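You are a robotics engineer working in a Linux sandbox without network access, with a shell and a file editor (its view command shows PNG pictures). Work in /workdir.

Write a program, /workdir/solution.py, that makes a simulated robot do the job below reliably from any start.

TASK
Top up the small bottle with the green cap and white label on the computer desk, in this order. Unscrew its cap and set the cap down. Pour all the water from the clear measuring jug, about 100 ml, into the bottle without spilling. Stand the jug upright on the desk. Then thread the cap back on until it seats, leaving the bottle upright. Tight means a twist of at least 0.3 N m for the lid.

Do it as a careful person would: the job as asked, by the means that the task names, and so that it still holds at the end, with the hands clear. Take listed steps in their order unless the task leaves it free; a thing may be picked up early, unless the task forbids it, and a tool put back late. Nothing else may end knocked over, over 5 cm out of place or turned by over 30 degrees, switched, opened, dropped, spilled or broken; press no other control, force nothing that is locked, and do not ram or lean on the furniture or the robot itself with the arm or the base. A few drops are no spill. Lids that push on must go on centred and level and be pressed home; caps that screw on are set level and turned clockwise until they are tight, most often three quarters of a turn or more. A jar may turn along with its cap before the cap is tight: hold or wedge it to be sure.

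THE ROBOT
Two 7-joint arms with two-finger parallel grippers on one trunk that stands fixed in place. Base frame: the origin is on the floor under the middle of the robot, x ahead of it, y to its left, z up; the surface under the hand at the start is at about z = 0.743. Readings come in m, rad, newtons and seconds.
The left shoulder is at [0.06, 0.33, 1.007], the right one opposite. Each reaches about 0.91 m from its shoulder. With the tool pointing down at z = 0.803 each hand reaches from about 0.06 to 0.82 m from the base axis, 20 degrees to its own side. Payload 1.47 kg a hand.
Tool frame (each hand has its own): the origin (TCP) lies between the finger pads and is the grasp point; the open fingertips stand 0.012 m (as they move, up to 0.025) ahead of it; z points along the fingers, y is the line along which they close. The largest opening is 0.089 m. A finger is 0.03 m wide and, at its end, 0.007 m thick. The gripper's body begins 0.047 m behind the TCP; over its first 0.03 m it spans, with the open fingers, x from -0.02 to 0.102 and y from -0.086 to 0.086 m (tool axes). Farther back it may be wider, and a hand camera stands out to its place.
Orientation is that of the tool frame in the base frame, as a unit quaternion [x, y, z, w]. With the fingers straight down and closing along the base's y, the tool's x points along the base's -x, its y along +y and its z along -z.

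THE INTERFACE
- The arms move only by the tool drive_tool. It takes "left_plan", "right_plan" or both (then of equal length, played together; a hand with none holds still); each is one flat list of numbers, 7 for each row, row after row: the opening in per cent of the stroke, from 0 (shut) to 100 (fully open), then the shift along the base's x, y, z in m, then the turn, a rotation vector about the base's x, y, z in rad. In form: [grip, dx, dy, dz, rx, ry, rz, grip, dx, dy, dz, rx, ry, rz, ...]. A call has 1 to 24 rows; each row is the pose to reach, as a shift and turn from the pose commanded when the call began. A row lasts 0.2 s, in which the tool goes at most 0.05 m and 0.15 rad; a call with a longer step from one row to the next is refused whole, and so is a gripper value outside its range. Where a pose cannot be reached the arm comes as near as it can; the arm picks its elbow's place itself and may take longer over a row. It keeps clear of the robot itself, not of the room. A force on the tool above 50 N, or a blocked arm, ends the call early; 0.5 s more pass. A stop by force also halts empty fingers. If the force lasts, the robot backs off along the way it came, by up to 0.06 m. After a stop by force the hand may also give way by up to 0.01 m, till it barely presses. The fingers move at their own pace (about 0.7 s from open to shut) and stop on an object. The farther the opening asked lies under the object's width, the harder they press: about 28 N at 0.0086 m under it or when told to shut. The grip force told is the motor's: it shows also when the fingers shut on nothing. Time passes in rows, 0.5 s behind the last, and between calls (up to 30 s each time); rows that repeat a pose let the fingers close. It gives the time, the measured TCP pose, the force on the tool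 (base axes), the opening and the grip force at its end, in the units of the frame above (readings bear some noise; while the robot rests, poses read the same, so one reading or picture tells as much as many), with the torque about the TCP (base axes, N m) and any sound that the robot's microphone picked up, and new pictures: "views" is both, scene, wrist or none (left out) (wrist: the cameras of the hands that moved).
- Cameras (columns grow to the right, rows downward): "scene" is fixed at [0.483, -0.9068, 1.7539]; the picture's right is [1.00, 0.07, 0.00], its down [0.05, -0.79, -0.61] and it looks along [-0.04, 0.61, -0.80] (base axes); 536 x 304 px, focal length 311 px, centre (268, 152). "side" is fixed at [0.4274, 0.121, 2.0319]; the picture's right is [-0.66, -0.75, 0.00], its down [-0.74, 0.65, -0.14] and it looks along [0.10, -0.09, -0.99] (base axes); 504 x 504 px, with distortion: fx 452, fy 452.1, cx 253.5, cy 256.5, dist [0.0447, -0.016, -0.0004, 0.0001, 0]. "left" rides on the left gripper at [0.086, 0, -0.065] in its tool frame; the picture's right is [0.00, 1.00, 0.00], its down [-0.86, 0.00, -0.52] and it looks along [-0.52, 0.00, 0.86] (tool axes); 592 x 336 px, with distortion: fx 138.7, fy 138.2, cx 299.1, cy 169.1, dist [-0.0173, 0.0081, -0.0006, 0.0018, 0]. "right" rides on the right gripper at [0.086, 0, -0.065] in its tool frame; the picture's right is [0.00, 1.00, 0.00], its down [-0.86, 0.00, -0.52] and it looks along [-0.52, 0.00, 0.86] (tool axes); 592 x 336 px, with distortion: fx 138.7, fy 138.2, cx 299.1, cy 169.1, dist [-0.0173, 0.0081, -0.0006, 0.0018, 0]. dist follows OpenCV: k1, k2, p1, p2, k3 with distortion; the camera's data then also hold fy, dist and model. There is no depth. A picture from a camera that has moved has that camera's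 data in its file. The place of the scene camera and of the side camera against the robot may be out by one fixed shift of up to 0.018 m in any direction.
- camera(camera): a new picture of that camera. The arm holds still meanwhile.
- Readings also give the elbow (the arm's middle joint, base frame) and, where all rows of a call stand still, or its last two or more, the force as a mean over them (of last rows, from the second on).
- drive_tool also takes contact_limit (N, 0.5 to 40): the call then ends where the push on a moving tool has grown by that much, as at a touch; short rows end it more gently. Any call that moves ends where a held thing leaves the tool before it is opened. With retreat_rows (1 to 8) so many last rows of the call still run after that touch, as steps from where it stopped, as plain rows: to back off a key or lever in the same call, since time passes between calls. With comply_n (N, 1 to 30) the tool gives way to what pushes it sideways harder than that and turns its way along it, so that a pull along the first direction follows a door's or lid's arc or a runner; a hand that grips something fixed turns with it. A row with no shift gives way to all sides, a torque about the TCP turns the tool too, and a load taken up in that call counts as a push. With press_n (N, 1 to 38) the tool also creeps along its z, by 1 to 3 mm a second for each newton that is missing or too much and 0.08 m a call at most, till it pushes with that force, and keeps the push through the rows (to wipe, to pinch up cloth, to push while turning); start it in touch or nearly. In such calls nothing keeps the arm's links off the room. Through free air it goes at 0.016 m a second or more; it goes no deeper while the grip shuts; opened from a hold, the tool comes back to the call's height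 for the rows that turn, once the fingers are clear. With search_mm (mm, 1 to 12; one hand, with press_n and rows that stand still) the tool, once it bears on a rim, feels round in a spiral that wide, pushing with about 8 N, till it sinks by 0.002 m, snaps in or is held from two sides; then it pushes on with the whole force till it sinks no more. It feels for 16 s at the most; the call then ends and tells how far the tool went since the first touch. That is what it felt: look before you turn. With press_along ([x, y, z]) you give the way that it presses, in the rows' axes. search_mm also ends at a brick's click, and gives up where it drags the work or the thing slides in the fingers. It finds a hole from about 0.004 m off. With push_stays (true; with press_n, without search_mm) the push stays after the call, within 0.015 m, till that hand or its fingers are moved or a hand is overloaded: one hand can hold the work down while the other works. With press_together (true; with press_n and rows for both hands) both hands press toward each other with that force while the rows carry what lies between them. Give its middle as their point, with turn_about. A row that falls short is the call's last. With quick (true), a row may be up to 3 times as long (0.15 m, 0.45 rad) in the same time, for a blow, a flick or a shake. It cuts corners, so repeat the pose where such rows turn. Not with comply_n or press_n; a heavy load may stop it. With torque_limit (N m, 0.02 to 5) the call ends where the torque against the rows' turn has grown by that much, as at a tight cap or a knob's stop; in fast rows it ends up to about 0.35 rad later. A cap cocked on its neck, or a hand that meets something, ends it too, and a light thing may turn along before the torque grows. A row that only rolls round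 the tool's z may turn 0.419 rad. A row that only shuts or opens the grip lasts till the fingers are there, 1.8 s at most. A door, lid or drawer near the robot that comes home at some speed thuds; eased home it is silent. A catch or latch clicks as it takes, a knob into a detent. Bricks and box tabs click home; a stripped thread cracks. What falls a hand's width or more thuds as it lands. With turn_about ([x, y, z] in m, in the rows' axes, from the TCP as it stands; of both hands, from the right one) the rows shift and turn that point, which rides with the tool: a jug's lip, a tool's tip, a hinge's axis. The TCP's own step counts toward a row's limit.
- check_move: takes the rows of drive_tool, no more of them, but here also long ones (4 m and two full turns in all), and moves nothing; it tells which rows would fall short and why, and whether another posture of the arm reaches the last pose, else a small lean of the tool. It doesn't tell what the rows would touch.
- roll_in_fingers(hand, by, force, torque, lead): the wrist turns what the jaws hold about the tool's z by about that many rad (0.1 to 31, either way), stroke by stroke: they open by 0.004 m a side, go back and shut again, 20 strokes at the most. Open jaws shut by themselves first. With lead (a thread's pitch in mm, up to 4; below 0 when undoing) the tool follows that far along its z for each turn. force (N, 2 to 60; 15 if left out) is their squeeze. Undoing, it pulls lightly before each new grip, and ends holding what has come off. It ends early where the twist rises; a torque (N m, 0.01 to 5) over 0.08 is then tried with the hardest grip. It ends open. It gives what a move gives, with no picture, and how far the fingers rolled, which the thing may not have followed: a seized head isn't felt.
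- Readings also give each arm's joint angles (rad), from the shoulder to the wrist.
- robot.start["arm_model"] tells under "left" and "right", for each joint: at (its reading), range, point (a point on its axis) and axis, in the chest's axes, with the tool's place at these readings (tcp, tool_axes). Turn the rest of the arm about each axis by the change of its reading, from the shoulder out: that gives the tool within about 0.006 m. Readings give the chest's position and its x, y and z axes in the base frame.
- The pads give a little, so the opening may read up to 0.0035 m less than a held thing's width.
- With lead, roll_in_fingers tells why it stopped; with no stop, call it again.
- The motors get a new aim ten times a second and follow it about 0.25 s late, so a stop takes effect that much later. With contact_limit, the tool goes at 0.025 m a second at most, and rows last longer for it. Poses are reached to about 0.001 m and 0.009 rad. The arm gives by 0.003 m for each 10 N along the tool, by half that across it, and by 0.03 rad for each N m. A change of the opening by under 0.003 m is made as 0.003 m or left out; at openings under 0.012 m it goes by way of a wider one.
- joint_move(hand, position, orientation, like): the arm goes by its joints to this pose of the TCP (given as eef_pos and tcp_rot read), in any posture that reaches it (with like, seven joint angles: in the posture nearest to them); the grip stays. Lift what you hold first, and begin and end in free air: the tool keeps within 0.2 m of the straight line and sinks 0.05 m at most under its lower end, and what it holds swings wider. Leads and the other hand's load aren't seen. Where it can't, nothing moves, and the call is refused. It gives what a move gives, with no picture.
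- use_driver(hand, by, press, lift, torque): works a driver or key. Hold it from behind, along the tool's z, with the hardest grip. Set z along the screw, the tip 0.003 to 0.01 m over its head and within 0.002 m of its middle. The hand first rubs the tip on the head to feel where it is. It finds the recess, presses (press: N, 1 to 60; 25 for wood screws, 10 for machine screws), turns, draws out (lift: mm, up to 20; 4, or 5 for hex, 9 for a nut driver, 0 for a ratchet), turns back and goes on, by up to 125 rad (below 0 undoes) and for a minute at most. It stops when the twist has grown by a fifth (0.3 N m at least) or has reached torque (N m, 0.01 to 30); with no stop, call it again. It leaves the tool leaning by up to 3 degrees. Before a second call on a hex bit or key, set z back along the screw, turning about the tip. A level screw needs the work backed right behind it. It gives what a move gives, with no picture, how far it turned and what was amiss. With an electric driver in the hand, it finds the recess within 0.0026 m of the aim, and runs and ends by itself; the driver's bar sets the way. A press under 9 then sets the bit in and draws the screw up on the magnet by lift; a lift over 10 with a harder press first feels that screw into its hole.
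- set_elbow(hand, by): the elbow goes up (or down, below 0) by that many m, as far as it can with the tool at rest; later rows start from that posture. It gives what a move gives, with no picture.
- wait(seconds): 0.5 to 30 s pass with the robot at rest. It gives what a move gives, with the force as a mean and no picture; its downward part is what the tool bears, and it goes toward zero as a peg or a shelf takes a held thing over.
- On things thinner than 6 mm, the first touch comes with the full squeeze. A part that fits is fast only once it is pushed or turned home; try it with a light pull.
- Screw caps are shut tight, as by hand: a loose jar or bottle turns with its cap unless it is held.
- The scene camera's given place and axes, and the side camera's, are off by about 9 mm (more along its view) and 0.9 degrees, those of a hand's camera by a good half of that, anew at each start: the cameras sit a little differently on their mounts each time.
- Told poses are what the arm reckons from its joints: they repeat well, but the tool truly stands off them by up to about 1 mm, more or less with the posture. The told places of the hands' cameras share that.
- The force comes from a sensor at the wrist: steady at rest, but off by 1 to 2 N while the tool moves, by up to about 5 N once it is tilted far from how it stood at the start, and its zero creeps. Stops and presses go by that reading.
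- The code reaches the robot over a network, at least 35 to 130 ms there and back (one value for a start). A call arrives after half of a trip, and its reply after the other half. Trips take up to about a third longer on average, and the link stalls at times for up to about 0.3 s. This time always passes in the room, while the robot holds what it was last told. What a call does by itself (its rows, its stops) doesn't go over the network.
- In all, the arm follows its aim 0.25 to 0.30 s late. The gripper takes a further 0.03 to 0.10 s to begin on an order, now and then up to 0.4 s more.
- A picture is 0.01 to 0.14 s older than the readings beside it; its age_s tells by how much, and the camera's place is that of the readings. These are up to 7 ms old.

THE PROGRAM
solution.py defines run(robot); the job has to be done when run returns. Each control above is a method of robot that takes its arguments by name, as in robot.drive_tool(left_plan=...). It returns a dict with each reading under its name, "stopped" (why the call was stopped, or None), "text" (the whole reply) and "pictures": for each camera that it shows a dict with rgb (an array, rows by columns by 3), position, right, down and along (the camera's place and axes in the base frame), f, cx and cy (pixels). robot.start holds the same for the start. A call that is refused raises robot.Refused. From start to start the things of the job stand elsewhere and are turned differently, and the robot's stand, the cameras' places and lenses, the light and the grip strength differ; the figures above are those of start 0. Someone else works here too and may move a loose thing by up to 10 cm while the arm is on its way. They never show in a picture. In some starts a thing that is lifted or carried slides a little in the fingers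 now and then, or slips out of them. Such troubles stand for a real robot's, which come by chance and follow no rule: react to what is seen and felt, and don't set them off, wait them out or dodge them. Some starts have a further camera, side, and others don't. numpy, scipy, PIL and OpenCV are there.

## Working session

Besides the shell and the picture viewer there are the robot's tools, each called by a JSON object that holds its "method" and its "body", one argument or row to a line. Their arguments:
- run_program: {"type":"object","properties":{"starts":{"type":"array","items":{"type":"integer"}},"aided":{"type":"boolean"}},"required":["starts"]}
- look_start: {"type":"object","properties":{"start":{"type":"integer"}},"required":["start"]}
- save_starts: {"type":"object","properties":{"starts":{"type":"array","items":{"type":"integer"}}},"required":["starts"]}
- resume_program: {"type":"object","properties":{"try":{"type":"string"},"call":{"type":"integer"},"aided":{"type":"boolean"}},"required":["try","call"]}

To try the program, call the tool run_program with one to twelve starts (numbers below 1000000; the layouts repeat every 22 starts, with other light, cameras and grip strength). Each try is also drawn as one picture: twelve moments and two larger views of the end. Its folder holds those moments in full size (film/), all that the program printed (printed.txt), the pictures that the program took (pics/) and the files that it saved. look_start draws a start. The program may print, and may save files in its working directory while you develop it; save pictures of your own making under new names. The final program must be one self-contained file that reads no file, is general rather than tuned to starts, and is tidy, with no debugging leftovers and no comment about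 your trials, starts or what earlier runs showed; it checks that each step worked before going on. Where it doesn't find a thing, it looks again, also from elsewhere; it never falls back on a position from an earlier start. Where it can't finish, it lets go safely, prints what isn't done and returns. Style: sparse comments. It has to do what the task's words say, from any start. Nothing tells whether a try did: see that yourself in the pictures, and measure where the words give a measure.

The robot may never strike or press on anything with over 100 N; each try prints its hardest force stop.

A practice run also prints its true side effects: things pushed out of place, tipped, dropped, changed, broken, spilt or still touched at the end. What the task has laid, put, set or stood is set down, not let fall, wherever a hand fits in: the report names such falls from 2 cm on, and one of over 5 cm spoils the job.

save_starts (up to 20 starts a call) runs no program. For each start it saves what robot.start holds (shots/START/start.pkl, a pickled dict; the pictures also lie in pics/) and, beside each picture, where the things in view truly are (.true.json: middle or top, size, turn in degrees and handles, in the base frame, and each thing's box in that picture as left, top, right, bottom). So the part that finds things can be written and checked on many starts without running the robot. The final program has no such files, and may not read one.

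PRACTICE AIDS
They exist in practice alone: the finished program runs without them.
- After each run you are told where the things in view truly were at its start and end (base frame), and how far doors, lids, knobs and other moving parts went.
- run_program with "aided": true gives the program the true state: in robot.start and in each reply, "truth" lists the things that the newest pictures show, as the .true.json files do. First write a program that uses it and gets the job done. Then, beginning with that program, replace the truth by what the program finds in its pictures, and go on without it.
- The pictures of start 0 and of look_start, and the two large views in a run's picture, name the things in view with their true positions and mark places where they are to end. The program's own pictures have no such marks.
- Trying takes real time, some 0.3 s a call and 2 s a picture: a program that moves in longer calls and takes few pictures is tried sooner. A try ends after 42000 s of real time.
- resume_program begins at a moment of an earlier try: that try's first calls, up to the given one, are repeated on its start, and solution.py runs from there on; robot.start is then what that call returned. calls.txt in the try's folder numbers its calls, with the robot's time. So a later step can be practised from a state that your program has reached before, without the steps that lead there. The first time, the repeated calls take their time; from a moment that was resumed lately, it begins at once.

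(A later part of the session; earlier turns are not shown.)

View /workdir/view/a.png

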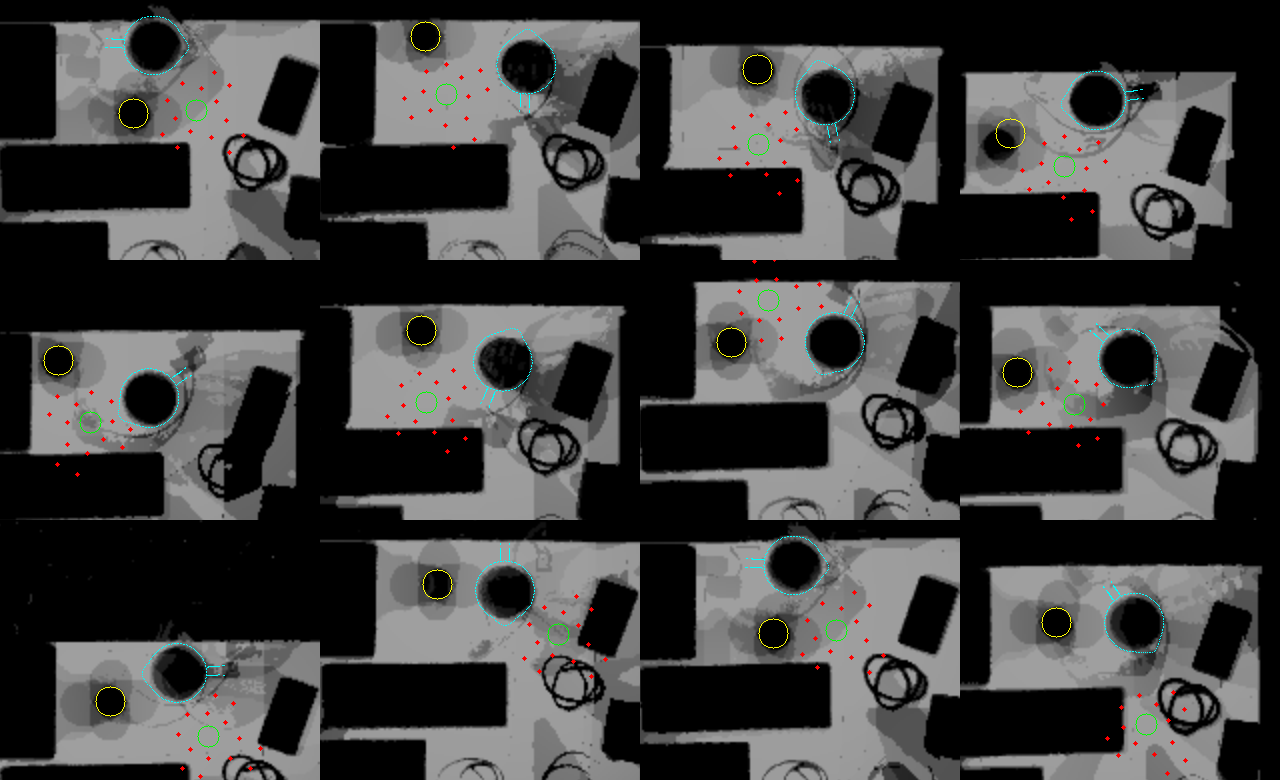

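```bash
cd /workdir && cat mk.sh && wc -l src/*.py dev/*.py
```

```text
cd /workdir; cat src/p*.py > dev/main.py; if [ -n "$1" ]; then cat dev/main.py "$@" > solution.py; else cp dev/main.py solution.py; fi; python3 -c "import ast;ast.parse(open('solution.py').read())"
    66 src/p1_base.py
   136 src/p2_hand.py
    96 src/p3_cap.py
   102 src/p4_jug.py
   422 src/p6_job.py
    19 dev/an3.py
    11 dev/an5.py
    44 dev/base.py
    24 dev/data.py
    20 dev/e1.py
    30 dev/e2.py
    20 dev/e3.py
    48 dev/e4.py
    28 dev/e5.py
    26 dev/e6.py
    15 dev/e7.py
    28 dev/e8.py
    45 dev/kin.py
   822 dev/main.py
    16 dev/sheet.py
     7 dev/t1.py
     4 dev/t2.py
    19 dev/t3.py
    41 dev/t4.py
    21 dev/t5.py
    13 dev/t6.py
    16 dev/t7.py
    16 dev/t8.py
     4 dev/tail.py
    58 dev/vis.py
    29 dev/w_data.py
    31 dev/w_log.py
     1 dev/w_run.py
  2278 total
```

```bash
cd /workdir && cat src/p1_base.py src/p2_hand.py
```

```text
"""Top up the green-capped bottle from the measuring jug.

The right hand holds the bottle from the side; the left hand works the cap and the jug.
"""
import itertools
import time

import cv2
import numpy as np
from scipy import ndimage
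from scipy.optimize import least_squares
from scipy.spatial.transform import Rotation

DEG = np.pi / 180
X, Y, UP = np.eye(3)

DESK = 0.743
BOTTLE_R, NECK_R, NECK_TOP = 0.031, 0.0195, DESK + 0.123
CAP_R, CAP_H, CAP_TOP = 0.023, 0.020, DESK + 0.126


class GiveUp(Exception):
    pass


class Slipped(GiveUp):
    pass


def unit(vector):
    return vector / max(np.linalg.norm(vector), 1e-9)


def wrap(angle, lowest=-np.pi):
    return (angle - lowest) % (2 * np.pi) + lowest


def heading(angle):
    return np.array([np.cos(angle), np.sin(angle), 0.0])


def rot(vector):
    return Rotation.from_rotvec(vector).as_matrix()


def rotvec(matrix):
    return Rotation.from_matrix(matrix).as_rotvec()


def down(angle):
    """Tool pointing down, its camera on the side of that heading."""
    return np.column_stack([heading(angle), np.cross(-UP, heading(angle)), -UP])


def at_height(point, z):
    return np.array([point[0], point[1], z])


def apart(a, b):
    return float(np.hypot(a[0] - b[0], a[1] - b[1]))


def circle(count):
    return np.array([heading(a) for a in np.arange(count) * 2 * np.pi / count])


# ---------------------------------------------------------------- motion

SHOULDER, WRIST_BACK, WRIST_ASIDE, REACH = np.array([0.06, 0.33, 1.007]), 0.247, 0.076, 0.625
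YAW_RANGE = 165 * DEG, 525 * DEG
ELBOW_IN = [1.9, 0.8, -1.5, 1.9, 0.8, 1.3]


def to_wrist(place, pointing=-UP):
    """From the left shoulder to its wrist, for this place and direction of the tool."""
    arm = place - WRIST_BACK * pointing - SHOULDER
    return arm - WRIST_ASIDE * unit(arm - (arm @ pointing) * pointing)


def leaning(place, yaw):
    """Tool pointing down, leaning toward the left shoulder as far as the reach asks."""
    hinge = unit(np.cross(place - SHOULDER, UP))
    for lean in np.arange(0, 40, 2) * DEG:
        axes = rot(lean * hinge) @ down(yaw)
        if np.linalg.norm(to_wrist(place, axes[:, 2])) < REACH:
            break
    return axes


def paced(path, step, turn, start=0.0, end=1.0):
    """Poses along a path, at most this far apart, starting and ending gently."""
    times = np.linspace(start, end, 101)
    poses = [path(t) for t in times]
    efforts = [max(np.linalg.norm(b[0] - a[0]) / step, np.linalg.norm(rotvec(b[1] @ a[1].T)) / turn, 1e-6)
               for a, b in zip(poses, poses[1:])]
    effort = np.cumsum([0] + efforts)
    shares = np.cumsum([0.3, 0.7] + [1] * int(max(effort[-1] - 1, 0)) + [0.7, 0.3])
    return [path(t) for t in np.interp(shares / shares[-1] * effort[-1], effort, times)]


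class Hand:
    """One arm, driven by absolute poses. Its yaw counts full turns, as the wrist has to."""

    def __init__(self, robot, name):
        self.robot, self.name, self.reply = robot, name, robot.start
        self.grip, self.yaw, self.mount = 100.0, np.pi, np.zeros(6)
        self.set_aim(*self.pose())

    def read(self, what):
        return np.array(self.reply[f"{self.name}_{what}"])

    def pose(self):
        return self.read("eef_pos"), Rotation.from_quat(self.read("tcp_rot")).as_matrix()

    def set_aim(self, place, axes):
        self.place, self.axes = place, axes
        self.yaw += wrap(np.arctan2(axes[1, 0], axes[0, 0]) - self.yaw)

    def follow(self, poses, **options):
        """Drive through the poses; False if the arm was stopped or fell short."""
        while poses:
            count = 1
            while count < min(24, len(poses)) and np.linalg.norm(rotvec(poses[count][1] @ self.axes.T)) < 2.7:
                count += 1
            part, poses = poses[:count], poses[count:]
            plan = [float(v) for place, axes in part
                    for v in (self.grip, *(place - self.place), *rotvec(axes @ self.axes.T))]
            self.reply = self.robot.drive_tool(**{f"{self.name}_plan": plan}, **options)
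            stopped, reached = self.reply["stopped"] or "", self.pose()
            if "row's line" in stopped:
                way = unit(part[-1][0] - self.place)
                self.set_aim(self.place + way * (way @ (reached[0] - self.place)), self.axes)
                return False
            if stopped or "out of reach" in self.reply["text"]:
                self.set_aim(*reached)
                if "left the tool" in stopped:
                    raise Slipped(f"something slipped out of the {self.name} hand")
                return False
            place, axes = part[-1]
            self.set_aim(at_height(place, reached[0][2] - 0.0015) if "press_n" in options else place, axes)
        return True

    def move(self, place=None, yaw=None, axes=None, step=0.04, turn=0.14, **options):
        shift = np.zeros(3) if place is None else place - self.place
        spin = 0.0 if yaw is None else yaw - self.yaw
        if axes is None:
            axes = self.axes if yaw is None else down(yaw)
        lean = rotvec(rot(-spin * UP) @ axes @ self.axes.T)
        count = int(max(np.linalg.norm(shift) / step, (abs(spin) + np.linalg.norm(lean)) / turn)) + 1
        return self.follow([(self.place + shift * t, rot(spin * t * UP) @ rot(lean * t) @ self.axes)
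                            for t in np.arange(1, count + 1) / count], **options)

    def go(self, *args, **options):
        """A move through free air, which has to arrive."""
        if not self.move(*args, **options):
            raise GiveUp(f"the {self.name} hand did not get where it was sent")
        place, axes = self.place, self.axes
        if np.linalg.norm(self.pose()[0] - place) > 0.002:
            self.set_aim(self.pose()[0], axes)
            self.move(place)

    def reposture(self, place, axes, like):
        self.reply = self.robot.joint_move(hand=self.name, position=place.tolist(), like=[float(v) for v in like],
                                           orientation=Rotation.from_matrix(axes).as_quat().tolist())
        self.set_aim(*self.pose())
        if self.reply["stopped"]:
            raise GiveUp(f"the {self.name} arm was stopped on its way")
        self.set_aim(place, axes)

    def swing_elbow(self, goal):
        """Swing the left elbow to this angle inward from its highest place."""
        for _ in range(3):
            line = unit(to_wrist(self.place, self.axes[:, 2]))
            inward = unit(np.cross(line, UP))
            upward = np.cross(inward, line)
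            across, above = np.array([inward, upward]) @ (self.read("elbow") - SHOULDER)
            note("swing", np.arctan2(across, above) / DEG, goal / DEG)
            if abs(np.arctan2(across, above) - goal) < 9 * DEG or across < 0.01:
                return
            rise = (np.hypot(across, above) * np.cos(goal) - above) * upward[2]
            self.reply = self.robot.set_elbow(hand=self.name, by=float(rise))

    def rest(self, rows=2, **options):
        return self.follow([(self.place, self.axes)] * rows, **options)

    def jaws(self, percent):
        self.grip = percent
        self.rest()
        return float(self.read("width"))

    def load(self):
        self.rest(3)
        return -float(self.read("mean force")[2])

    def picture(self):
        time.sleep(0.25)
        return self.robot.camera(camera=self.name)["pictures"][self.name]

    def look(self):
        return View(self.picture(), self.mount)
```

```bash
cd /workdir && cat src/p3_cap.py src/p4_jug.py
```

```text
# ---------------------------------------------------------------- seeing the cap

class View:
    """A picture with its camera; mount is the shift and turn by which the camera sits off."""

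    def __init__(self, picture, mount=np.zeros(6)):
        told = np.column_stack([picture["right"], picture["down"], picture["along"]])
        self.rgb = picture["rgb"]
        self.origin = picture["position"] + told @ mount[:3]
        self.axes = told @ rot(mount[3:])
        self.focal = np.array([picture["f"], picture.get("fy", picture["f"])])
        self.centre = np.array([picture["cx"], picture["cy"]]) - 0.5
        self.dist = np.array(picture.get("dist", np.zeros(5)), float)

    def project(self, points):
        q = (points - self.origin) @ self.axes
        depth = np.maximum(q[..., 2], 0.3 * np.hypot(q[..., 0], q[..., 1]) + 1e-6)
        x, y = q[..., 0] / depth, q[..., 1] / depth
        k1, k2, p1, p2, k3 = self.dist
        r = x * x + y * y
        gain = 1 + r * (k1 + r * (k2 + r * k3))
        bent = [x * gain + 2 * p1 * x * y + p2 * (r + 2 * x * x), y * gain + p1 * (r + 2 * y * y) + 2 * p2 * x * y]
        return np.stack(bent, -1) * self.focal + self.centre

    def on_plane(self, pixel, z):
        flat = cv2.undistortPoints(((pixel - self.centre) / self.focal).reshape(1, 1, 2), np.eye(3), self.dist)
        ray = self.axes @ np.append(flat, 1)
        return self.origin + ray * (z - self.origin[2]) / min(ray[2], -1e-3)


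RING, WAYS = circle(96), circle(32)[:, :2]


def blur(image, sigma):
    return cv2.GaussianBlur(image.astype(np.float32), (0, 0), sigma)


def extent(pixels):
    """How far an outline reaches in each direction."""
    return (pixels @ WAYS.T).max(0)


def green_outlines(rgb):
    red, green, blue = blur(rgb, 0.7).transpose(2, 0, 1)
    excess = green - red
    labels, _ = ndimage.label((excess > 0.35 * green) & (excess > 14) & (blue < 0.9 * green) & (blue > 0.8 * red))
    outlines = []
    for number, box in enumerate(ndimage.find_objects(labels), 1):
        box = tuple(slice(max(s.start - 4, 0), s.stop + 4) for s in box)
        mask, local = labels[box] == number, excess[box]
        if mask.sum() < 12:
            continue
        inner = ndimage.binary_erosion(mask, iterations=2)
        inner = inner if inner.any() else mask
        outer = ~ndimage.binary_dilation(mask, iterations=2)
        full = blur(local * inner, 2.5) / np.maximum(blur(inner, 2.5), 1e-6)
        none = blur(local * outer, 2.0) / np.maximum(blur(outer, 2.0), 1e-6)
        share = np.where(inner, 1, np.where(outer, 0, (local - none) / np.maximum(full - none, 10)))
        fine = cv2.resize(share.astype(np.float32), None, fx=6, fy=6) > 0.5
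        contours = cv2.findContours(fine.astype(np.uint8), cv2.RETR_EXTERNAL, cv2.CHAIN_APPROX_NONE)[0]
        outlines.append((max(contours, key=len)[:, 0] + 0.5) / 6 - 0.5 + [box[1].start, box[0].start])
    return outlines


LOOSE_CAP = np.vstack([RING * (CAP_R - 0.001), RING * CAP_R - 0.001 * UP, RING * CAP_R - CAP_H * UP])
SEALED_CAP = np.vstack([LOOSE_CAP, RING * 0.0215 - 0.025 * UP])


def caps_in(view, z, shape):
    """Green things shaped like the cap with its top at height z, as (top, extent), best first."""
    found = []
    for outline in green_outlines(view.rgb):
        seen = extent(outline)
        guess = view.on_plane((outline.min(0) + outline.max(0)) / 2, z - CAP_H / 2)
        if not (0.2 < guess[0] < 0.9 and abs(guess[1]) < 0.6):
            continue
        fit = least_squares(lambda xy: extent(view.project(at_height(xy, z) + shape)) - seen, guess[:2],
                            x_scale=0.001, loss="soft_l1", f_scale=0.5)
        misfit = np.abs(fit.fun).mean() / (0.8 + 0.03 * np.ptp(outline, axis=0).mean())
        if misfit < 1:
            found.append((misfit, at_height(fit.x, z), seen))
    return [item[1:] for item in sorted(found, key=lambda item: item[0])]


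def fit_mount(pictures, extents, top):
    """Mount of a hand camera and place of the cap from several pictures, with the misfit in pixels."""
    def errors(x):
        shape = at_height(x[6:8], CAP_TOP) + SEALED_CAP
        misses = [(extent(View(p, x[:6]).project(shape)) + x[8] - e) / 0.5 for p, e in zip(pictures, extents)]
        return np.concatenate(misses + [x[:3] / 0.006, x[3:6] / 0.008, x[8:] / 0.3])

    fit = least_squares(errors, np.r_[np.zeros(6), top[:2], 0], x_scale=[0.001] * 8 + [0.1], loss="soft_l1")
    worst = np.abs(fit.fun[:-7]).reshape(len(pictures), -1).mean(1).max() * 0.5
    return fit.x[:6], at_height(fit.x[6:8], CAP_TOP), worst


# ---------------------------------------------------------------- seeing the desk and the jug

def sample(image, pixels):
    flat = pixels.reshape(-1, pixels.shape[-2], 2).astype(np.float32)
    parts = [cv2.remap(image, flat[k:k + 30000], None, cv2.INTER_LINEAR) for k in range(0, len(flat), 30000)]
    return np.concatenate(parts).reshape(pixels.shape[:-1] + image.shape[2:])


class Plan:
    """The desk from above: where it shows bare wood, and where the grey of the jug's water."""

    CELL = 0.004
    POINTS = np.stack(np.meshgrid(np.arange(0.2, 0.95, CELL), np.arange(-0.4, 0.55, CELL), DESK, indexing="ij"), -1)[:, :, 0]

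    def __init__(self, views):
        wood, grey, weights = [], [], []
        for view in views:
            red, green, blue = sample(blur(view.rgb, 0.7), view.project(self.POINTS + 0.005 * UP)).transpose(2, 0, 1)
            light = red + green + blue
            warmth = (red - blue) / (light + 20)
            offset = self.POINTS - view.origin
            weight = (light > 0) * (offset[..., 2] / np.linalg.norm(offset, axis=-1)) ** 4
            brown = (weight > 0.25) & (warmth > 0.6 * np.percentile(warmth[weight > 0.25], 90))
            warmth, light = warmth / np.median(warmth[brown]), light / np.median(light[brown])
            wood.append(weight * (warmth > 0.62) * (light > 0.35) * (light < 1.6))
            grey.append(weight * np.clip((0.85 - warmth) / 0.4, 0, 1) * (light > 0.7) * (light < 1.45))
            weights.append(weight)
        total = np.sum(weights, 0) + 0.02
        self.wood, self.grey = np.sum(wood, 0) / total, np.sum(grey, 0) / total

    def around(self, values, inner, outer):
        steps = np.arange(-int(outer / self.CELL), int(outer / self.CELL) + 1) * self.CELL
        radius = np.hypot(*np.meshgrid(steps, steps))
        kernel = ((radius >= inner) & (radius <= outer)).astype(float)
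        return cv2.filter2D(values.astype(float), -1, kernel / kernel.sum(), borderType=cv2.BORDER_CONSTANT)

    def jug_guesses(self):
        score = self.around(self.grey, 0, 0.046) - self.around(self.grey, 0.056, 0.075)
        score *= np.minimum(self.around(self.wood, 0.056, 0.075), 0.5)
        for _ in range(3):
            best = self.POINTS[np.unravel_index(score.argmax(), score.shape)]
            self.best = score.max()
            yield best
            score[np.linalg.norm(self.POINTS - best, axis=-1) < 0.07] = 0


# The jug's frame: origin under its axis, x toward the handle.
JUG_R, JUG_H, HANDLE_REACH = 0.0587, 0.145, 0.101


def jug_edges():
    """Short strokes along the edges that catch the light: the rim with its spout, and the handle."""
    angles = np.linspace(-180, 180, 121)
    radii = JUG_R + 0.0116 * np.exp(-(angles / 17) ** 2)
    curves = [np.array([JUG_H * UP - r * heading(a * DEG) for a, r in zip(angles, radii)])]
    for side in (-1, 1):
        curves.append(np.linspace([0.061, 0.0085 * side, 0.1335], [0.086, 0.0085 * side, 0.1335], 18))
        curves.append(np.linspace([0.0945, 0.0095 * side, 0.12], [0.0912, 0.0095 * side, 0.042], 8))
    return np.vstack([np.stack([c[:-1], c[1:]], 1) for c in curves])


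JUG_EDGES = jug_edges()


class Ridges:
    """Tells how well strokes in space lie on thin light lines of a picture."""

    def __init__(self, view, sigma):
        self.view = view
        image = blur(np.sqrt(view.rgb @ [0.1, 0.3, 0.6]), sigma)
        bends = np.stack([cv2.Sobel(image, -1, *order) for order in ((2, 0), (1, 1), (0, 2))], -1)
        self.bends = bends / max(3 * np.median(np.abs(bends[..., ::2])), 0.1 / sigma ** 2)

    def match(self, strokes):
        a, b = self.view.project(strokes[..., 0, :]), self.view.project(strokes[..., 1, :])
        xx, xy, yy = np.moveaxis(sample(self.bends, (a + b) / 2), -1, 0)
        dx, dy = np.moveaxis(b - a, -1, 0)
        return np.tanh(-(xx * dy * dy - 2 * xy * dx * dy + yy * dx * dx) / (dx * dx + dy * dy + 0.05))


def grid(*ranges):
    return np.stack(np.meshgrid(*ranges, indexing="ij"), -1).reshape(-1, len(ranges))


def fit_jug(views, base, yaw=None, within=0.02):
    """Place and handle heading of the standing jug near a guess, and a score from 0 to 1."""
    def best(ridges, poses, edges):
        turns = Rotation.from_rotvec(poses[:, 2:] * UP).as_matrix()
        strokes = edges @ turns.transpose(0, 2, 1)[:, None] + (poses * [1, 1, 0] + DESK * UP)[:, None, None]
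        scores = np.mean([r.match(strokes).mean(-1) for r in ridges], 0)
        return poses[scores.argmax()], scores.max()

    coarse, fine = ([Ridges(view, sigma) for view in views] for sigma in (1.5, 1.0))
    wide, near = np.arange(-within, within + 1e-6, 0.0015), np.arange(-3, 4)
    pose, _ = best(coarse, grid(wide + base[0], wide + base[1], [0]), JUG_EDGES[:120:2])
    yaws = np.arange(0, 360, 2) * DEG if yaw is None else yaw + 2 * DEG * np.arange(-6, 7)
    pose, _ = best(coarse, pose + grid(near[2:5] * 0.001, near[2:5] * 0.001, yaws), JUG_EDGES)
    for step in (0.0005, 0.00015):
        pose, score = best(fine, pose + grid(near * step, near * step, near * step * 25), JUG_EDGES)
    return at_height(pose, DESK), pose[2], score
```

```bash
cd /workdir && cat src/p6_job.py; cat dev/w_log.py dev/w_run.py dev/p.sh
```

```text
# ---------------------------------------------------------------- the job

HOLD = np.array([0, -0.008, -0.053])
HOLD_AXES = rot(-0.1 * X) @ np.column_stack([UP, X, Y])
HOLD_POSTURE = [0.3, 0.3, -0.2, 2.3, 1.6, 1.7, -2.6]

# Between these yaws the left fingers stay clear of the right hand's camera.
CAP_YAWS = 405 * DEG, 495 * DEG
CAP_GRIP, CAP_OPEN, STROKE_RISE = 0.005, 64, 0.001
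TIGHT = 0.55
TRAVEL_Z = DESK + 0.19
GRIPPER_OUTLINE = np.vstack([grid([-0.02, 0.02], [-0.08, -0.04, 0.04, 0.08], [0]),
                             grid([-0.055, 0.06, 0.105], [-0.022, 0.022], [0])])

# One finger goes inside the jug's back wall, the other outside its handle.
JUG_GRASP = np.array([0.0767, 0, 0.126]), down(-90 * DEG)
JUG_OPEN, JUG_SPAN = 75, 0.0498
LIP = np.array([-0.0713, 0, 0.143])
CARRY = 0.035
POUR_YAW, POUR_BEARING = 385 * DEG, 70 * DEG
READY, READY_TILT = 0.014 * heading(POUR_YAW) + 0.024 * UP, 50 * DEG
POUR = 0.012 * heading(POUR_YAW) + 0.0035 * UP


class Job:
    def __init__(self, robot):
        self.robot = robot
        self.left, self.right = Hand(robot, "left"), Hand(robot, "right")
        self.bottle = self.cap = self.jug = self.jug_yaw = self.held = None
        self.grasp = JUG_GRASP
        self.survey = []

    # The bottle; self.bottle is the top of its cap when that is on.

    def spot_bottle(self, pictures):
        for name in ("left", "right", "side", "scene"):
            if name in pictures:
                for top, _ in caps_in(View(pictures[name]), CAP_TOP, SEALED_CAP):
                    return top
        for view in self.look_around():
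            for top, _ in caps_in(view, CAP_TOP, SEALED_CAP):
                return top
        raise GiveUp("the bottle was not found")

    def look_around(self):
        self.hover(at_height(self.left.place, max(self.left.place[2], DESK + 0.25)), self.left.yaw)
        for x, y in ((0.45, 0.0), (0.5, -0.08), (0.48, 0.08)):
            self.hover(np.array([x, y, DESK + 0.3]), self.left.yaw)
            yield self.left.look()

    def hover(self, place, yaw):
        self.left.go(place, yaw, leaning(place, yaw))

    def find_bottle(self):
        """Circle the cap, which also tells how the left camera sits on its mount."""
        left = self.left
        top = self.spot_bottle(self.robot.start["pictures"])
        self.right.reposture(top + HOLD + [0, -0.17, 0.15], HOLD_AXES, HOLD_POSTURE)
        self.right.go(top + HOLD + [0, -0.15, 0.03])
        over = top + [0.02, 0.03, 0.16]
        left.reposture(over, leaning(over, 200 * DEG), ELBOW_IN + [-2.5])
        for _ in range(4):
            pictures, extents = [], []
            for yaw, offset in ((200, [0.03, -0.02, 0.16]), (280, [0.01, 0.04, 0.075]),
                                (365, [0.06, -0.04, 0.09]), (450, [0.02, 0, 0.07])):
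                self.hover(top - down(yaw * DEG) @ offset, yaw * DEG)
                picture = left.picture()
                for top, seen in caps_in(View(picture), CAP_TOP, SEALED_CAP)[:1]:
                    pictures.append(picture)
                    extents.append(seen)
            if len(pictures) < 3:
                top = self.spot_bottle({})
                continue
            mount, fitted, misfit = fit_mount(pictures, extents, top)
            note("mount", mount * 1000, fitted, misfit, len(pictures))
            if misfit < 0.9:
                left.mount, self.bottle = mount, fitted
                self.survey = [View(picture, mount) for picture in pictures]
                return
        raise GiveUp("the bottle's place could not be measured")

    def recheck_bottle(self):
        """Look at the closed bottle again; how far it is from where it was."""
        before = self.bottle
        found = caps_in(self.left.look(), CAP_TOP, SEALED_CAP)
        self.bottle = found[0][0] if found else self.spot_bottle({})
        return apart(before, self.bottle)

    def watch_bottle(self):
        self.hover(self.bottle + [0, -0.02, 0.07], 450 * DEG)

    def hold_bottle(self):
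        right = self.right
        for _ in range(5):
            right.go(self.bottle + HOLD + [0, -0.1, 0.02])
            right.go(self.bottle + HOLD + [0, -0.055, 0.004], step=0.02)
            if (self.recheck_bottle() < 0.004 and right.move(self.bottle + HOLD, contact_limit=5)
                    and self.recheck_bottle() < 0.004):
                right.jaws(74)
                if abs(right.jaws(0) - 2 * BOTTLE_R) < 0.005:
                    self.draw_bottle_near()
                    if self.recheck_bottle() < 0.006:
                        return
                right.jaws(100)
            right.go(right.place + [0, -0.06, 0.01], step=0.02)
            right.go(np.array([right.place[0], min(right.place[1], self.bottle[1] - 0.11), right.place[2]]))
            self.watch_bottle()
            self.recheck_bottle()
        raise GiveUp("the bottle could not be held")

    def draw_bottle_near(self):
        """Slide the held bottle toward the left arm if that can barely reach it."""
        lack = np.linalg.norm(to_wrist(self.bottle + 0.07 * UP)) - REACH
        if lack > 0.008:
            shift = lack * unit(at_height(SHOULDER - self.bottle, 0))
            self.right.go(self.right.place + shift, contact_limit=8)
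            self.bottle = self.bottle + shift
            self.watch_bottle()

    # The cap; self.cap is its top when it lies on the desk.

    def shut_on_cap(self):
        if abs(self.left.jaws(0) - 2 * CAP_R) > 0.004:
            raise GiveUp("the cap is not between the fingers")

    def unscrew_cap(self):
        left = self.left
        place = self.bottle + CAP_GRIP * UP
        left.grip = CAP_OPEN
        left.go(at_height(place, TRAVEL_Z), CAP_YAWS[0])
        left.go(place + 0.028 * UP)
        left.go(place, contact_limit=4)
        for stroke in range(1, 13):
            self.shut_on_cap()
            place = place + STROKE_RISE * UP * (stroke <= 5)
            left.move(place, CAP_YAWS[1])
            if stroke >= 4:
                if left.move(place + 0.012 * UP, step=0.0012, contact_limit=3):
                    self.held = "cap"
                    return
                left.move(place)
            left.jaws(CAP_OPEN)
            left.go(place, CAP_YAWS[0])
        raise GiveUp("the cap did not come off")

    def room_for_hand(self, places):
        """For each place on the desk, the best yaw for the left hand there and the gap around it."""
        handle = heading(self.jug_yaw)
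        things = [(self.bottle, 0.045), (self.jug, 0.06), (self.jug - 0.05 * handle, 0.022),
                  (self.jug + 0.08 * handle, 0.022)]
        things += [(self.bottle + [x, y, 0], 0.05) for x in (-0.04, 0.04) for y in (-0.07, -0.14, -0.21, -0.28)]
        yaws = np.arange(200, 500, 15) * DEG
        points = places[:, None, None] + np.array([GRIPPER_OUTLINE @ down(yaw).T for yaw in yaws])
        gaps = np.min([np.linalg.norm((points - middle)[..., :2], axis=-1).min(-1) - r for middle, r in things], 0)
        choice = (np.minimum(gaps, 0.035) - 0.003 * np.abs(yaws - 400 * DEG)).argmax(1)
        return yaws[choice], gaps[np.arange(len(places)), choice]

    def free_spot(self):
        plan = Plan(self.survey)
        bare = plan.wood > 0.5
        usable = plan.around(bare, 0, 0.042) > 0.985
        usable &= plan.POINTS[..., 1] < np.percentile(plan.POINTS[bare][:, 1], 98) - 0.14
        usable &= np.linalg.norm((plan.POINTS - SHOULDER)[..., :2], axis=-1) < 0.67
        places = plan.POINTS[usable]
        yaws, gaps = self.room_for_hand(places)
        if not (gaps > 0.01).any():
            raise GiveUp("there is no free place for the cap")
        worth = (3 * np.minimum(gaps, 0.025) + 0.04 * plan.around(bare, 0, 0.07)[usable]
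                 - 0.15 * np.linalg.norm((places - self.bottle)[:, :2], axis=1) + (gaps > 0.01))
        note("spot", places[worth.argmax()], yaws[worth.argmax()] / DEG, gaps[worth.argmax()])
        return places[worth.argmax()], yaws[worth.argmax()]

    def touch_down(self, place):
        """Lower the load, expected to stand with the tool at place, until the desk bears it."""
        if (self.left.move(place + 0.005 * UP, step=0.003, contact_limit=2.5)
                and self.left.move(place - 0.008 * UP, step=0.001, contact_limit=2.5)):
            raise GiveUp(f"the desk was not felt under the {self.held}")
        note("touch", (self.left.place - place) * 1000)

    def set_cap_down(self):
        left = self.left
        spot, yaw = self.spot
        self.cap = spot + CAP_H * UP
        left.go(at_height(left.place, TRAVEL_Z), step=0.02)
        left.swing_elbow(55 * DEG)
        left.go(at_height(spot, TRAVEL_Z), yaw)
        left.go(self.cap + (CAP_GRIP + 0.02) * UP, step=0.02)
        self.touch_down(self.cap + CAP_GRIP * UP)
        left.jaws(CAP_OPEN)
        self.held = None
        left.go(at_height(spot, TRAVEL_Z + 0.01))

    def find_cap(self):
        for view in itertools.chain([self.left.look()], self.look_around()):
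            for top, _ in caps_in(view, DESK + CAP_H, LOOSE_CAP):
                moved, self.cap = apart(top, self.cap), top
                return moved
        raise GiveUp("the cap was not found")

    def fetch_cap(self):
        left = self.left
        for _ in range(6):
            yaw = self.room_for_hand(self.cap[None])[0][0]
            left.grip = CAP_OPEN + 6
            left.go(at_height(left.place, max(left.place[2], TRAVEL_Z)))
            self.hover(at_height(self.cap, TRAVEL_Z), yaw)
            if self.find_cap() > 0.008:
                continue
            left.go(self.cap + 0.04 * UP, yaw, step=0.02)
            if self.find_cap() > 0.004 or not left.move(self.cap + CAP_GRIP * UP + 0.0005 * UP, contact_limit=4):
                continue
            if abs(left.jaws(0) - 2 * CAP_R) < 0.003:
                self.held = "cap"
                left.picture()
                left.go(at_height(self.cap, TRAVEL_Z), step=0.025)
                return
            left.jaws(CAP_OPEN + 6)
        raise GiveUp("the cap could not be picked up")

    def seat_cap(self):
        left = self.left
        seat = self.bottle + (CAP_GRIP + 0.003) * UP
        left.go(at_height(seat, TRAVEL_Z), CAP_YAWS[1])
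        left.go(seat + 0.028 * UP)
        left.picture()
        self.right.picture()
        left.move(seat - 0.008 * UP, step=0.0016, contact_limit=2.5)
        note("seat", (left.place - seat) * 1000)
        if left.place[2] > seat[2] + 0.005:
            left.rest(3, press_n=5, search_mm=4)
            note("searched", (left.pose()[0] - seat) * 1000)
            left.set_aim(left.pose()[0] - 0.0015 * UP, left.axes)

    def screw_cap_on(self):
        left = self.left
        self.fetch_cap()
        self.seat_cap()
        turned = 0.0
        for _ in range(10):
            free = left.move(yaw=CAP_YAWS[0], turn=0.1, press_n=4, torque_limit=TIGHT)
            turned += CAP_YAWS[1] - left.yaw
            note("screw", turned / DEG, left.read("moment"), left.read("contact_force"), (left.pose()[0] - self.bottle) * 1000)
            self.held = None
            if not free:
                break
            left.jaws(CAP_OPEN)
            left.go(self.bottle + (CAP_GRIP + 0.002) * UP, CAP_YAWS[1])
            self.shut_on_cap()
        for _ in range(6):
            left.rest()
            note("twist", left.read("moment"))
            if -left.read("moment")[2] > TIGHT:
                break
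            left.move(yaw=left.yaw - 2 * DEG)
        twist = -left.read("moment")[2]
        left.jaws(CAP_OPEN)
        if twist + left.read("moment")[2] < 0.35:
            raise GiveUp("the cap did not get tight")

    # The jug; self.jug is the middle of its base where it stands on the desk.

    def find_jug(self):
        for fresh in (False, True, True):
            if fresh:
                self.survey = list(self.look_around())
            for guess in Plan(self.survey).jug_guesses():
                if apart(guess, self.bottle) < 0.07 or apart(guess, SHOULDER) > 0.75:
                    continue
                views = []
                for yaw in (450 * DEG, 360 * DEG):
                    self.hover(guess - 0.035 * heading(yaw) + 0.23 * UP, yaw)
                    views.append(self.left.look())
                base, yaw, score = fit_jug(views, guess)
                note("jug", base, yaw / DEG, score)
                if score > 0.5:
                    self.jug, self.jug_yaw = base, wrap(yaw, YAW_RANGE[0] + 90 * DEG)
                    self.survey += views
                    return
        raise GiveUp("the jug was not found")

    def survey_desk(self):
        self.left.swing_elbow(55 * DEG)
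        self.find_jug()
        self.spot = self.free_spot()

    def grasp_pose(self):
        turn = rot(self.jug_yaw * UP)
        return self.jug + turn @ self.grasp[0], turn @ self.grasp[1]

    def close_in_on_jug(self):
        """Come down over the handle, looking twice; False if the jug is not where it was."""
        views = []
        for offset in ([0.04, 0.04, 0.215], JUG_GRASP[0] + 0.06 * UP):
            self.hover(self.jug + rot(self.jug_yaw * UP) @ offset, self.jug_yaw - 90 * DEG)
            views.append(self.left.look())
            base, yaw, score = fit_jug(views, self.jug, self.jug_yaw, 0.003)
            latest = Ridges(views[-1], 1.5).match(base + JUG_EDGES @ rot(yaw * UP).T).mean()
            note("jug near", base, yaw / DEG, score, latest)
            if min(score, latest) < 0.35:
                return False
            self.jug, self.jug_yaw = base, yaw
        return True

    def take_jug(self):
        left = self.left
        self.grasp = JUG_GRASP
        for _ in range(5):
            left.grip = JUG_OPEN
            left.swing_elbow(50 * DEG + 0.12 * max(left.yaw + 90 * DEG - self.jug_yaw, 0))
            if self.close_in_on_jug():
                place, axes = self.grasp_pose()
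                left.go(place + 0.048 * UP, axes=axes)
                left.swing_elbow(36 * DEG + 0.2 * max(self.jug_yaw - POUR_YAW, 0))
                if left.move(place, contact_limit=3):
                    self.tare = left.load()
                    left.jaws(58)
                    width = left.jaws(0)
                    note("width", width)
                    if abs(width - JUG_SPAN) < 0.003:
                        self.held = "jug"
                        left.picture()
                        left.go(place + CARRY * UP, step=0.01)
                        self.full = left.load() - self.tare
                        left.picture()
                        return
                    left.jaws(JUG_OPEN)
                left.go(place + 0.07 * UP, step=0.02)
            self.survey = list(self.look_around())
            self.find_jug()
        raise GiveUp("the jug could not be picked up")

    def jug_pose(self, lip, yaw, tilt):
        """Pose of the tool that puts the held jug's lip there, its handle toward yaw."""
        jug = rot(yaw * UP) @ rot(-tilt * Y)
        return lip + jug @ (self.grasp[0] - LIP), jug @ self.grasp[1]

    def lip_on_way_round(self, t):
        bearing = wrap(np.arctan2(*(self.jug - self.bottle)[1::-1]), -90 * DEG)
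        far = apart(self.jug, self.bottle)
        radius = np.interp(t, [0, 0.15, 1], [far, max(far, 0.16), 0.15])
        base = at_height(self.bottle, DESK + CARRY) + radius * heading(bearing + (POUR_BEARING - bearing) * t)
        yaw = np.interp(t, [0.1, 1], [self.jug_yaw, POUR_YAW])
        return base + rot(yaw * UP) @ LIP, yaw

    def way_round(self, t):
        """From above the jug's place, round the bottle, until the spout faces it."""
        return self.jug_pose(*self.lip_on_way_round(t), 15 * DEG * t * t)

    def way_in(self, t):
        """From there until the spout is over the bottle's mouth."""
        side = self.lip_on_way_round(1)[0]
        lip = side + (at_height(self.bottle, NECK_TOP) + READY - side) * [t, t, t * t]
        return self.jug_pose(lip, POUR_YAW, np.interp(t, [0, 0.8, 1], [15 * DEG, 45 * DEG, READY_TILT]))

    def carry(self, poses):
        if not self.left.follow(poses):
            raise GiveUp("the jug could not be moved as planned")
        note("carry", self.left.read("joint angles"), (self.left.pose()[0] - self.left.place) * 1000, self.left.read("contact_force"))

    def tilt_jug(self, first, last, rows):
        lip = at_height(self.bottle, NECK_TOP) + POUR
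        return [self.jug_pose(lip, POUR_YAW, tilt * DEG) for tilt in np.linspace(first, last, rows + 1)[1:]]

    def pour(self):
        left = self.left
        self.take_jug()
        self.carry(paced(self.way_round, 0.025, 0.12))
        left.picture()
        self.right.picture()
        self.carry(paced(self.way_in, 0.02, 0.07))
        left.swing_elbow(22 * DEG)
        left.picture()
        self.right.picture()
        place, axes = self.tilt_jug(0, 57, 1)[0]
        left.go(place, axes=axes, step=0.005, turn=0.025)
        left.picture()
        self.right.picture()
        # A brisk tilt keeps the stream together.
        self.carry(self.tilt_jug(57, 91, 24))
        self.carry(self.tilt_jug(91, 118, 10))
        left.rest(8)
        left.picture()
        self.right.picture()

    def stand_jug(self):
        left = self.left
        self.carry(self.tilt_jug(118, 62, 10))
        place, axes = self.way_in(1)
        left.go(place, axes=axes, step=0.01)
        left.swing_elbow(60 * DEG)
        self.carry(paced(self.way_in, 0.03, 0.13, 1, 0) + paced(self.way_round, 0.03, 0.13, 1, 0))
        note("weights", self.full, left.load() - self.tare)
        left.picture()
        place = self.grasp_pose()[0]
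        self.touch_down(place)
        left.jaws(JUG_OPEN)
        self.held = None
        left.go(place + 0.07 * UP, step=0.02)
        note("tare", left.load() - self.tare)

    def let_go(self):
        left, right = self.left, self.right
        left.jaws(max(left.grip, CAP_OPEN))
        left.go(at_height(left.place, max(left.place[2], TRAVEL_Z)), step=0.02)
        right.jaws(74)
        right.jaws(100)
        right.go(right.place + [0, -0.08, 0.005], step=0.015)
        right.go(right.place + [0, -0.05, 0.08])
        self.hover(left.place + [-0.04, 0.02, 0.08], left.yaw)


def run(robot):
    job = Job(robot)
    steps = [(job.find_bottle, "finding the bottle"), (job.hold_bottle, "holding the bottle"),
             (job.survey_desk, "finding the jug"),
             (job.unscrew_cap, "unscrewing the cap"), (job.set_cap_down, "setting the cap down"),
             (job.pour, "pouring"), (job.stand_jug, "standing the jug on the desk"),
             (job.screw_cap_on, "screwing the cap on")]
    for step, name in steps:
        note("STEP", name)
        step()
    job.let_go()

import pickle, traceback
np.set_printoptions(precision=4, suppress=True, linewidth=220)
LOG = []; STATE = {}
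def note(*a):
    if a[0] == 'STEP': STATE['tag'] = a[1]
    print('[%s %s]' % (STATE.get('n'), STATE.get('t')), *[round(float(v), 4 if abs(v) < .1 else 2 if abs(v) < 10 else 1) if isinstance(v, (float, np.floating)) else v for v in a]); LOG.append(dict(note=a, n=STATE.get('n')))
class Spy:
    def __init__(s, robot):
        s._r = robot; s.start = robot.start; s.Refused = robot.Refused; STATE['n'] = 0; STATE['truth'] = {t['name']: t for t in robot.start.get('truth', [])}
        LOG.append(dict(call='start', n=0, reply=robot.start, args={}))
    def __getattr__(s, name):
        f = getattr(s._r, name)
        def call(**kw):
            r = f(**kw); STATE['n'] += 1; STATE['t'] = r.get('time_s', STATE.get('t'))
            STATE['truth'].update({t['name']: t for t in r.get('truth') or []})
            LOG.append(dict(call=name, n=STATE['n'], args=kw, reply=r, tag=STATE.get('tag')))
            odd = [l for l in r['text'].split('\n') if l and not l.startswith(('left_', 'right_', 'chest', 'time', 'left joints allow', 'right joints allow', 'truth', 'Picture', 'picture'))]
            if odd and name != 'camera': note('   !!', name, [l[:170] for l in odd])
            return r
        return call
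def spied(body):
    def run(robot):
        try: body(Spy(robot))
        except Exception: print(traceback.format_exc()[-700:])
        finally:
            pickle.dump(LOG, open('log.pkl', 'wb')); print(' ' * 3000)
    return run
def true_jug():
    t = STATE['truth']['measuring jug']; y = t['yaw'] * DEG
    return at_height(np.array(t['centre']) - heading(y) * .0147, DESK), y
run = spied(run)
for d in $(ls -d /workdir/runs/* | tail -${1:-1}); do echo == $(basename $d); sed 's/  */ /g' $d/printed.txt | cut -c1-${2:-330} | grep -v '^ *$' | grep -v -E "${3:-^XXX}"; done
```

```bash
cd /workdir && sh mk.sh dev/w_log.py dev/w_run.py
```

```text
(no output)
```

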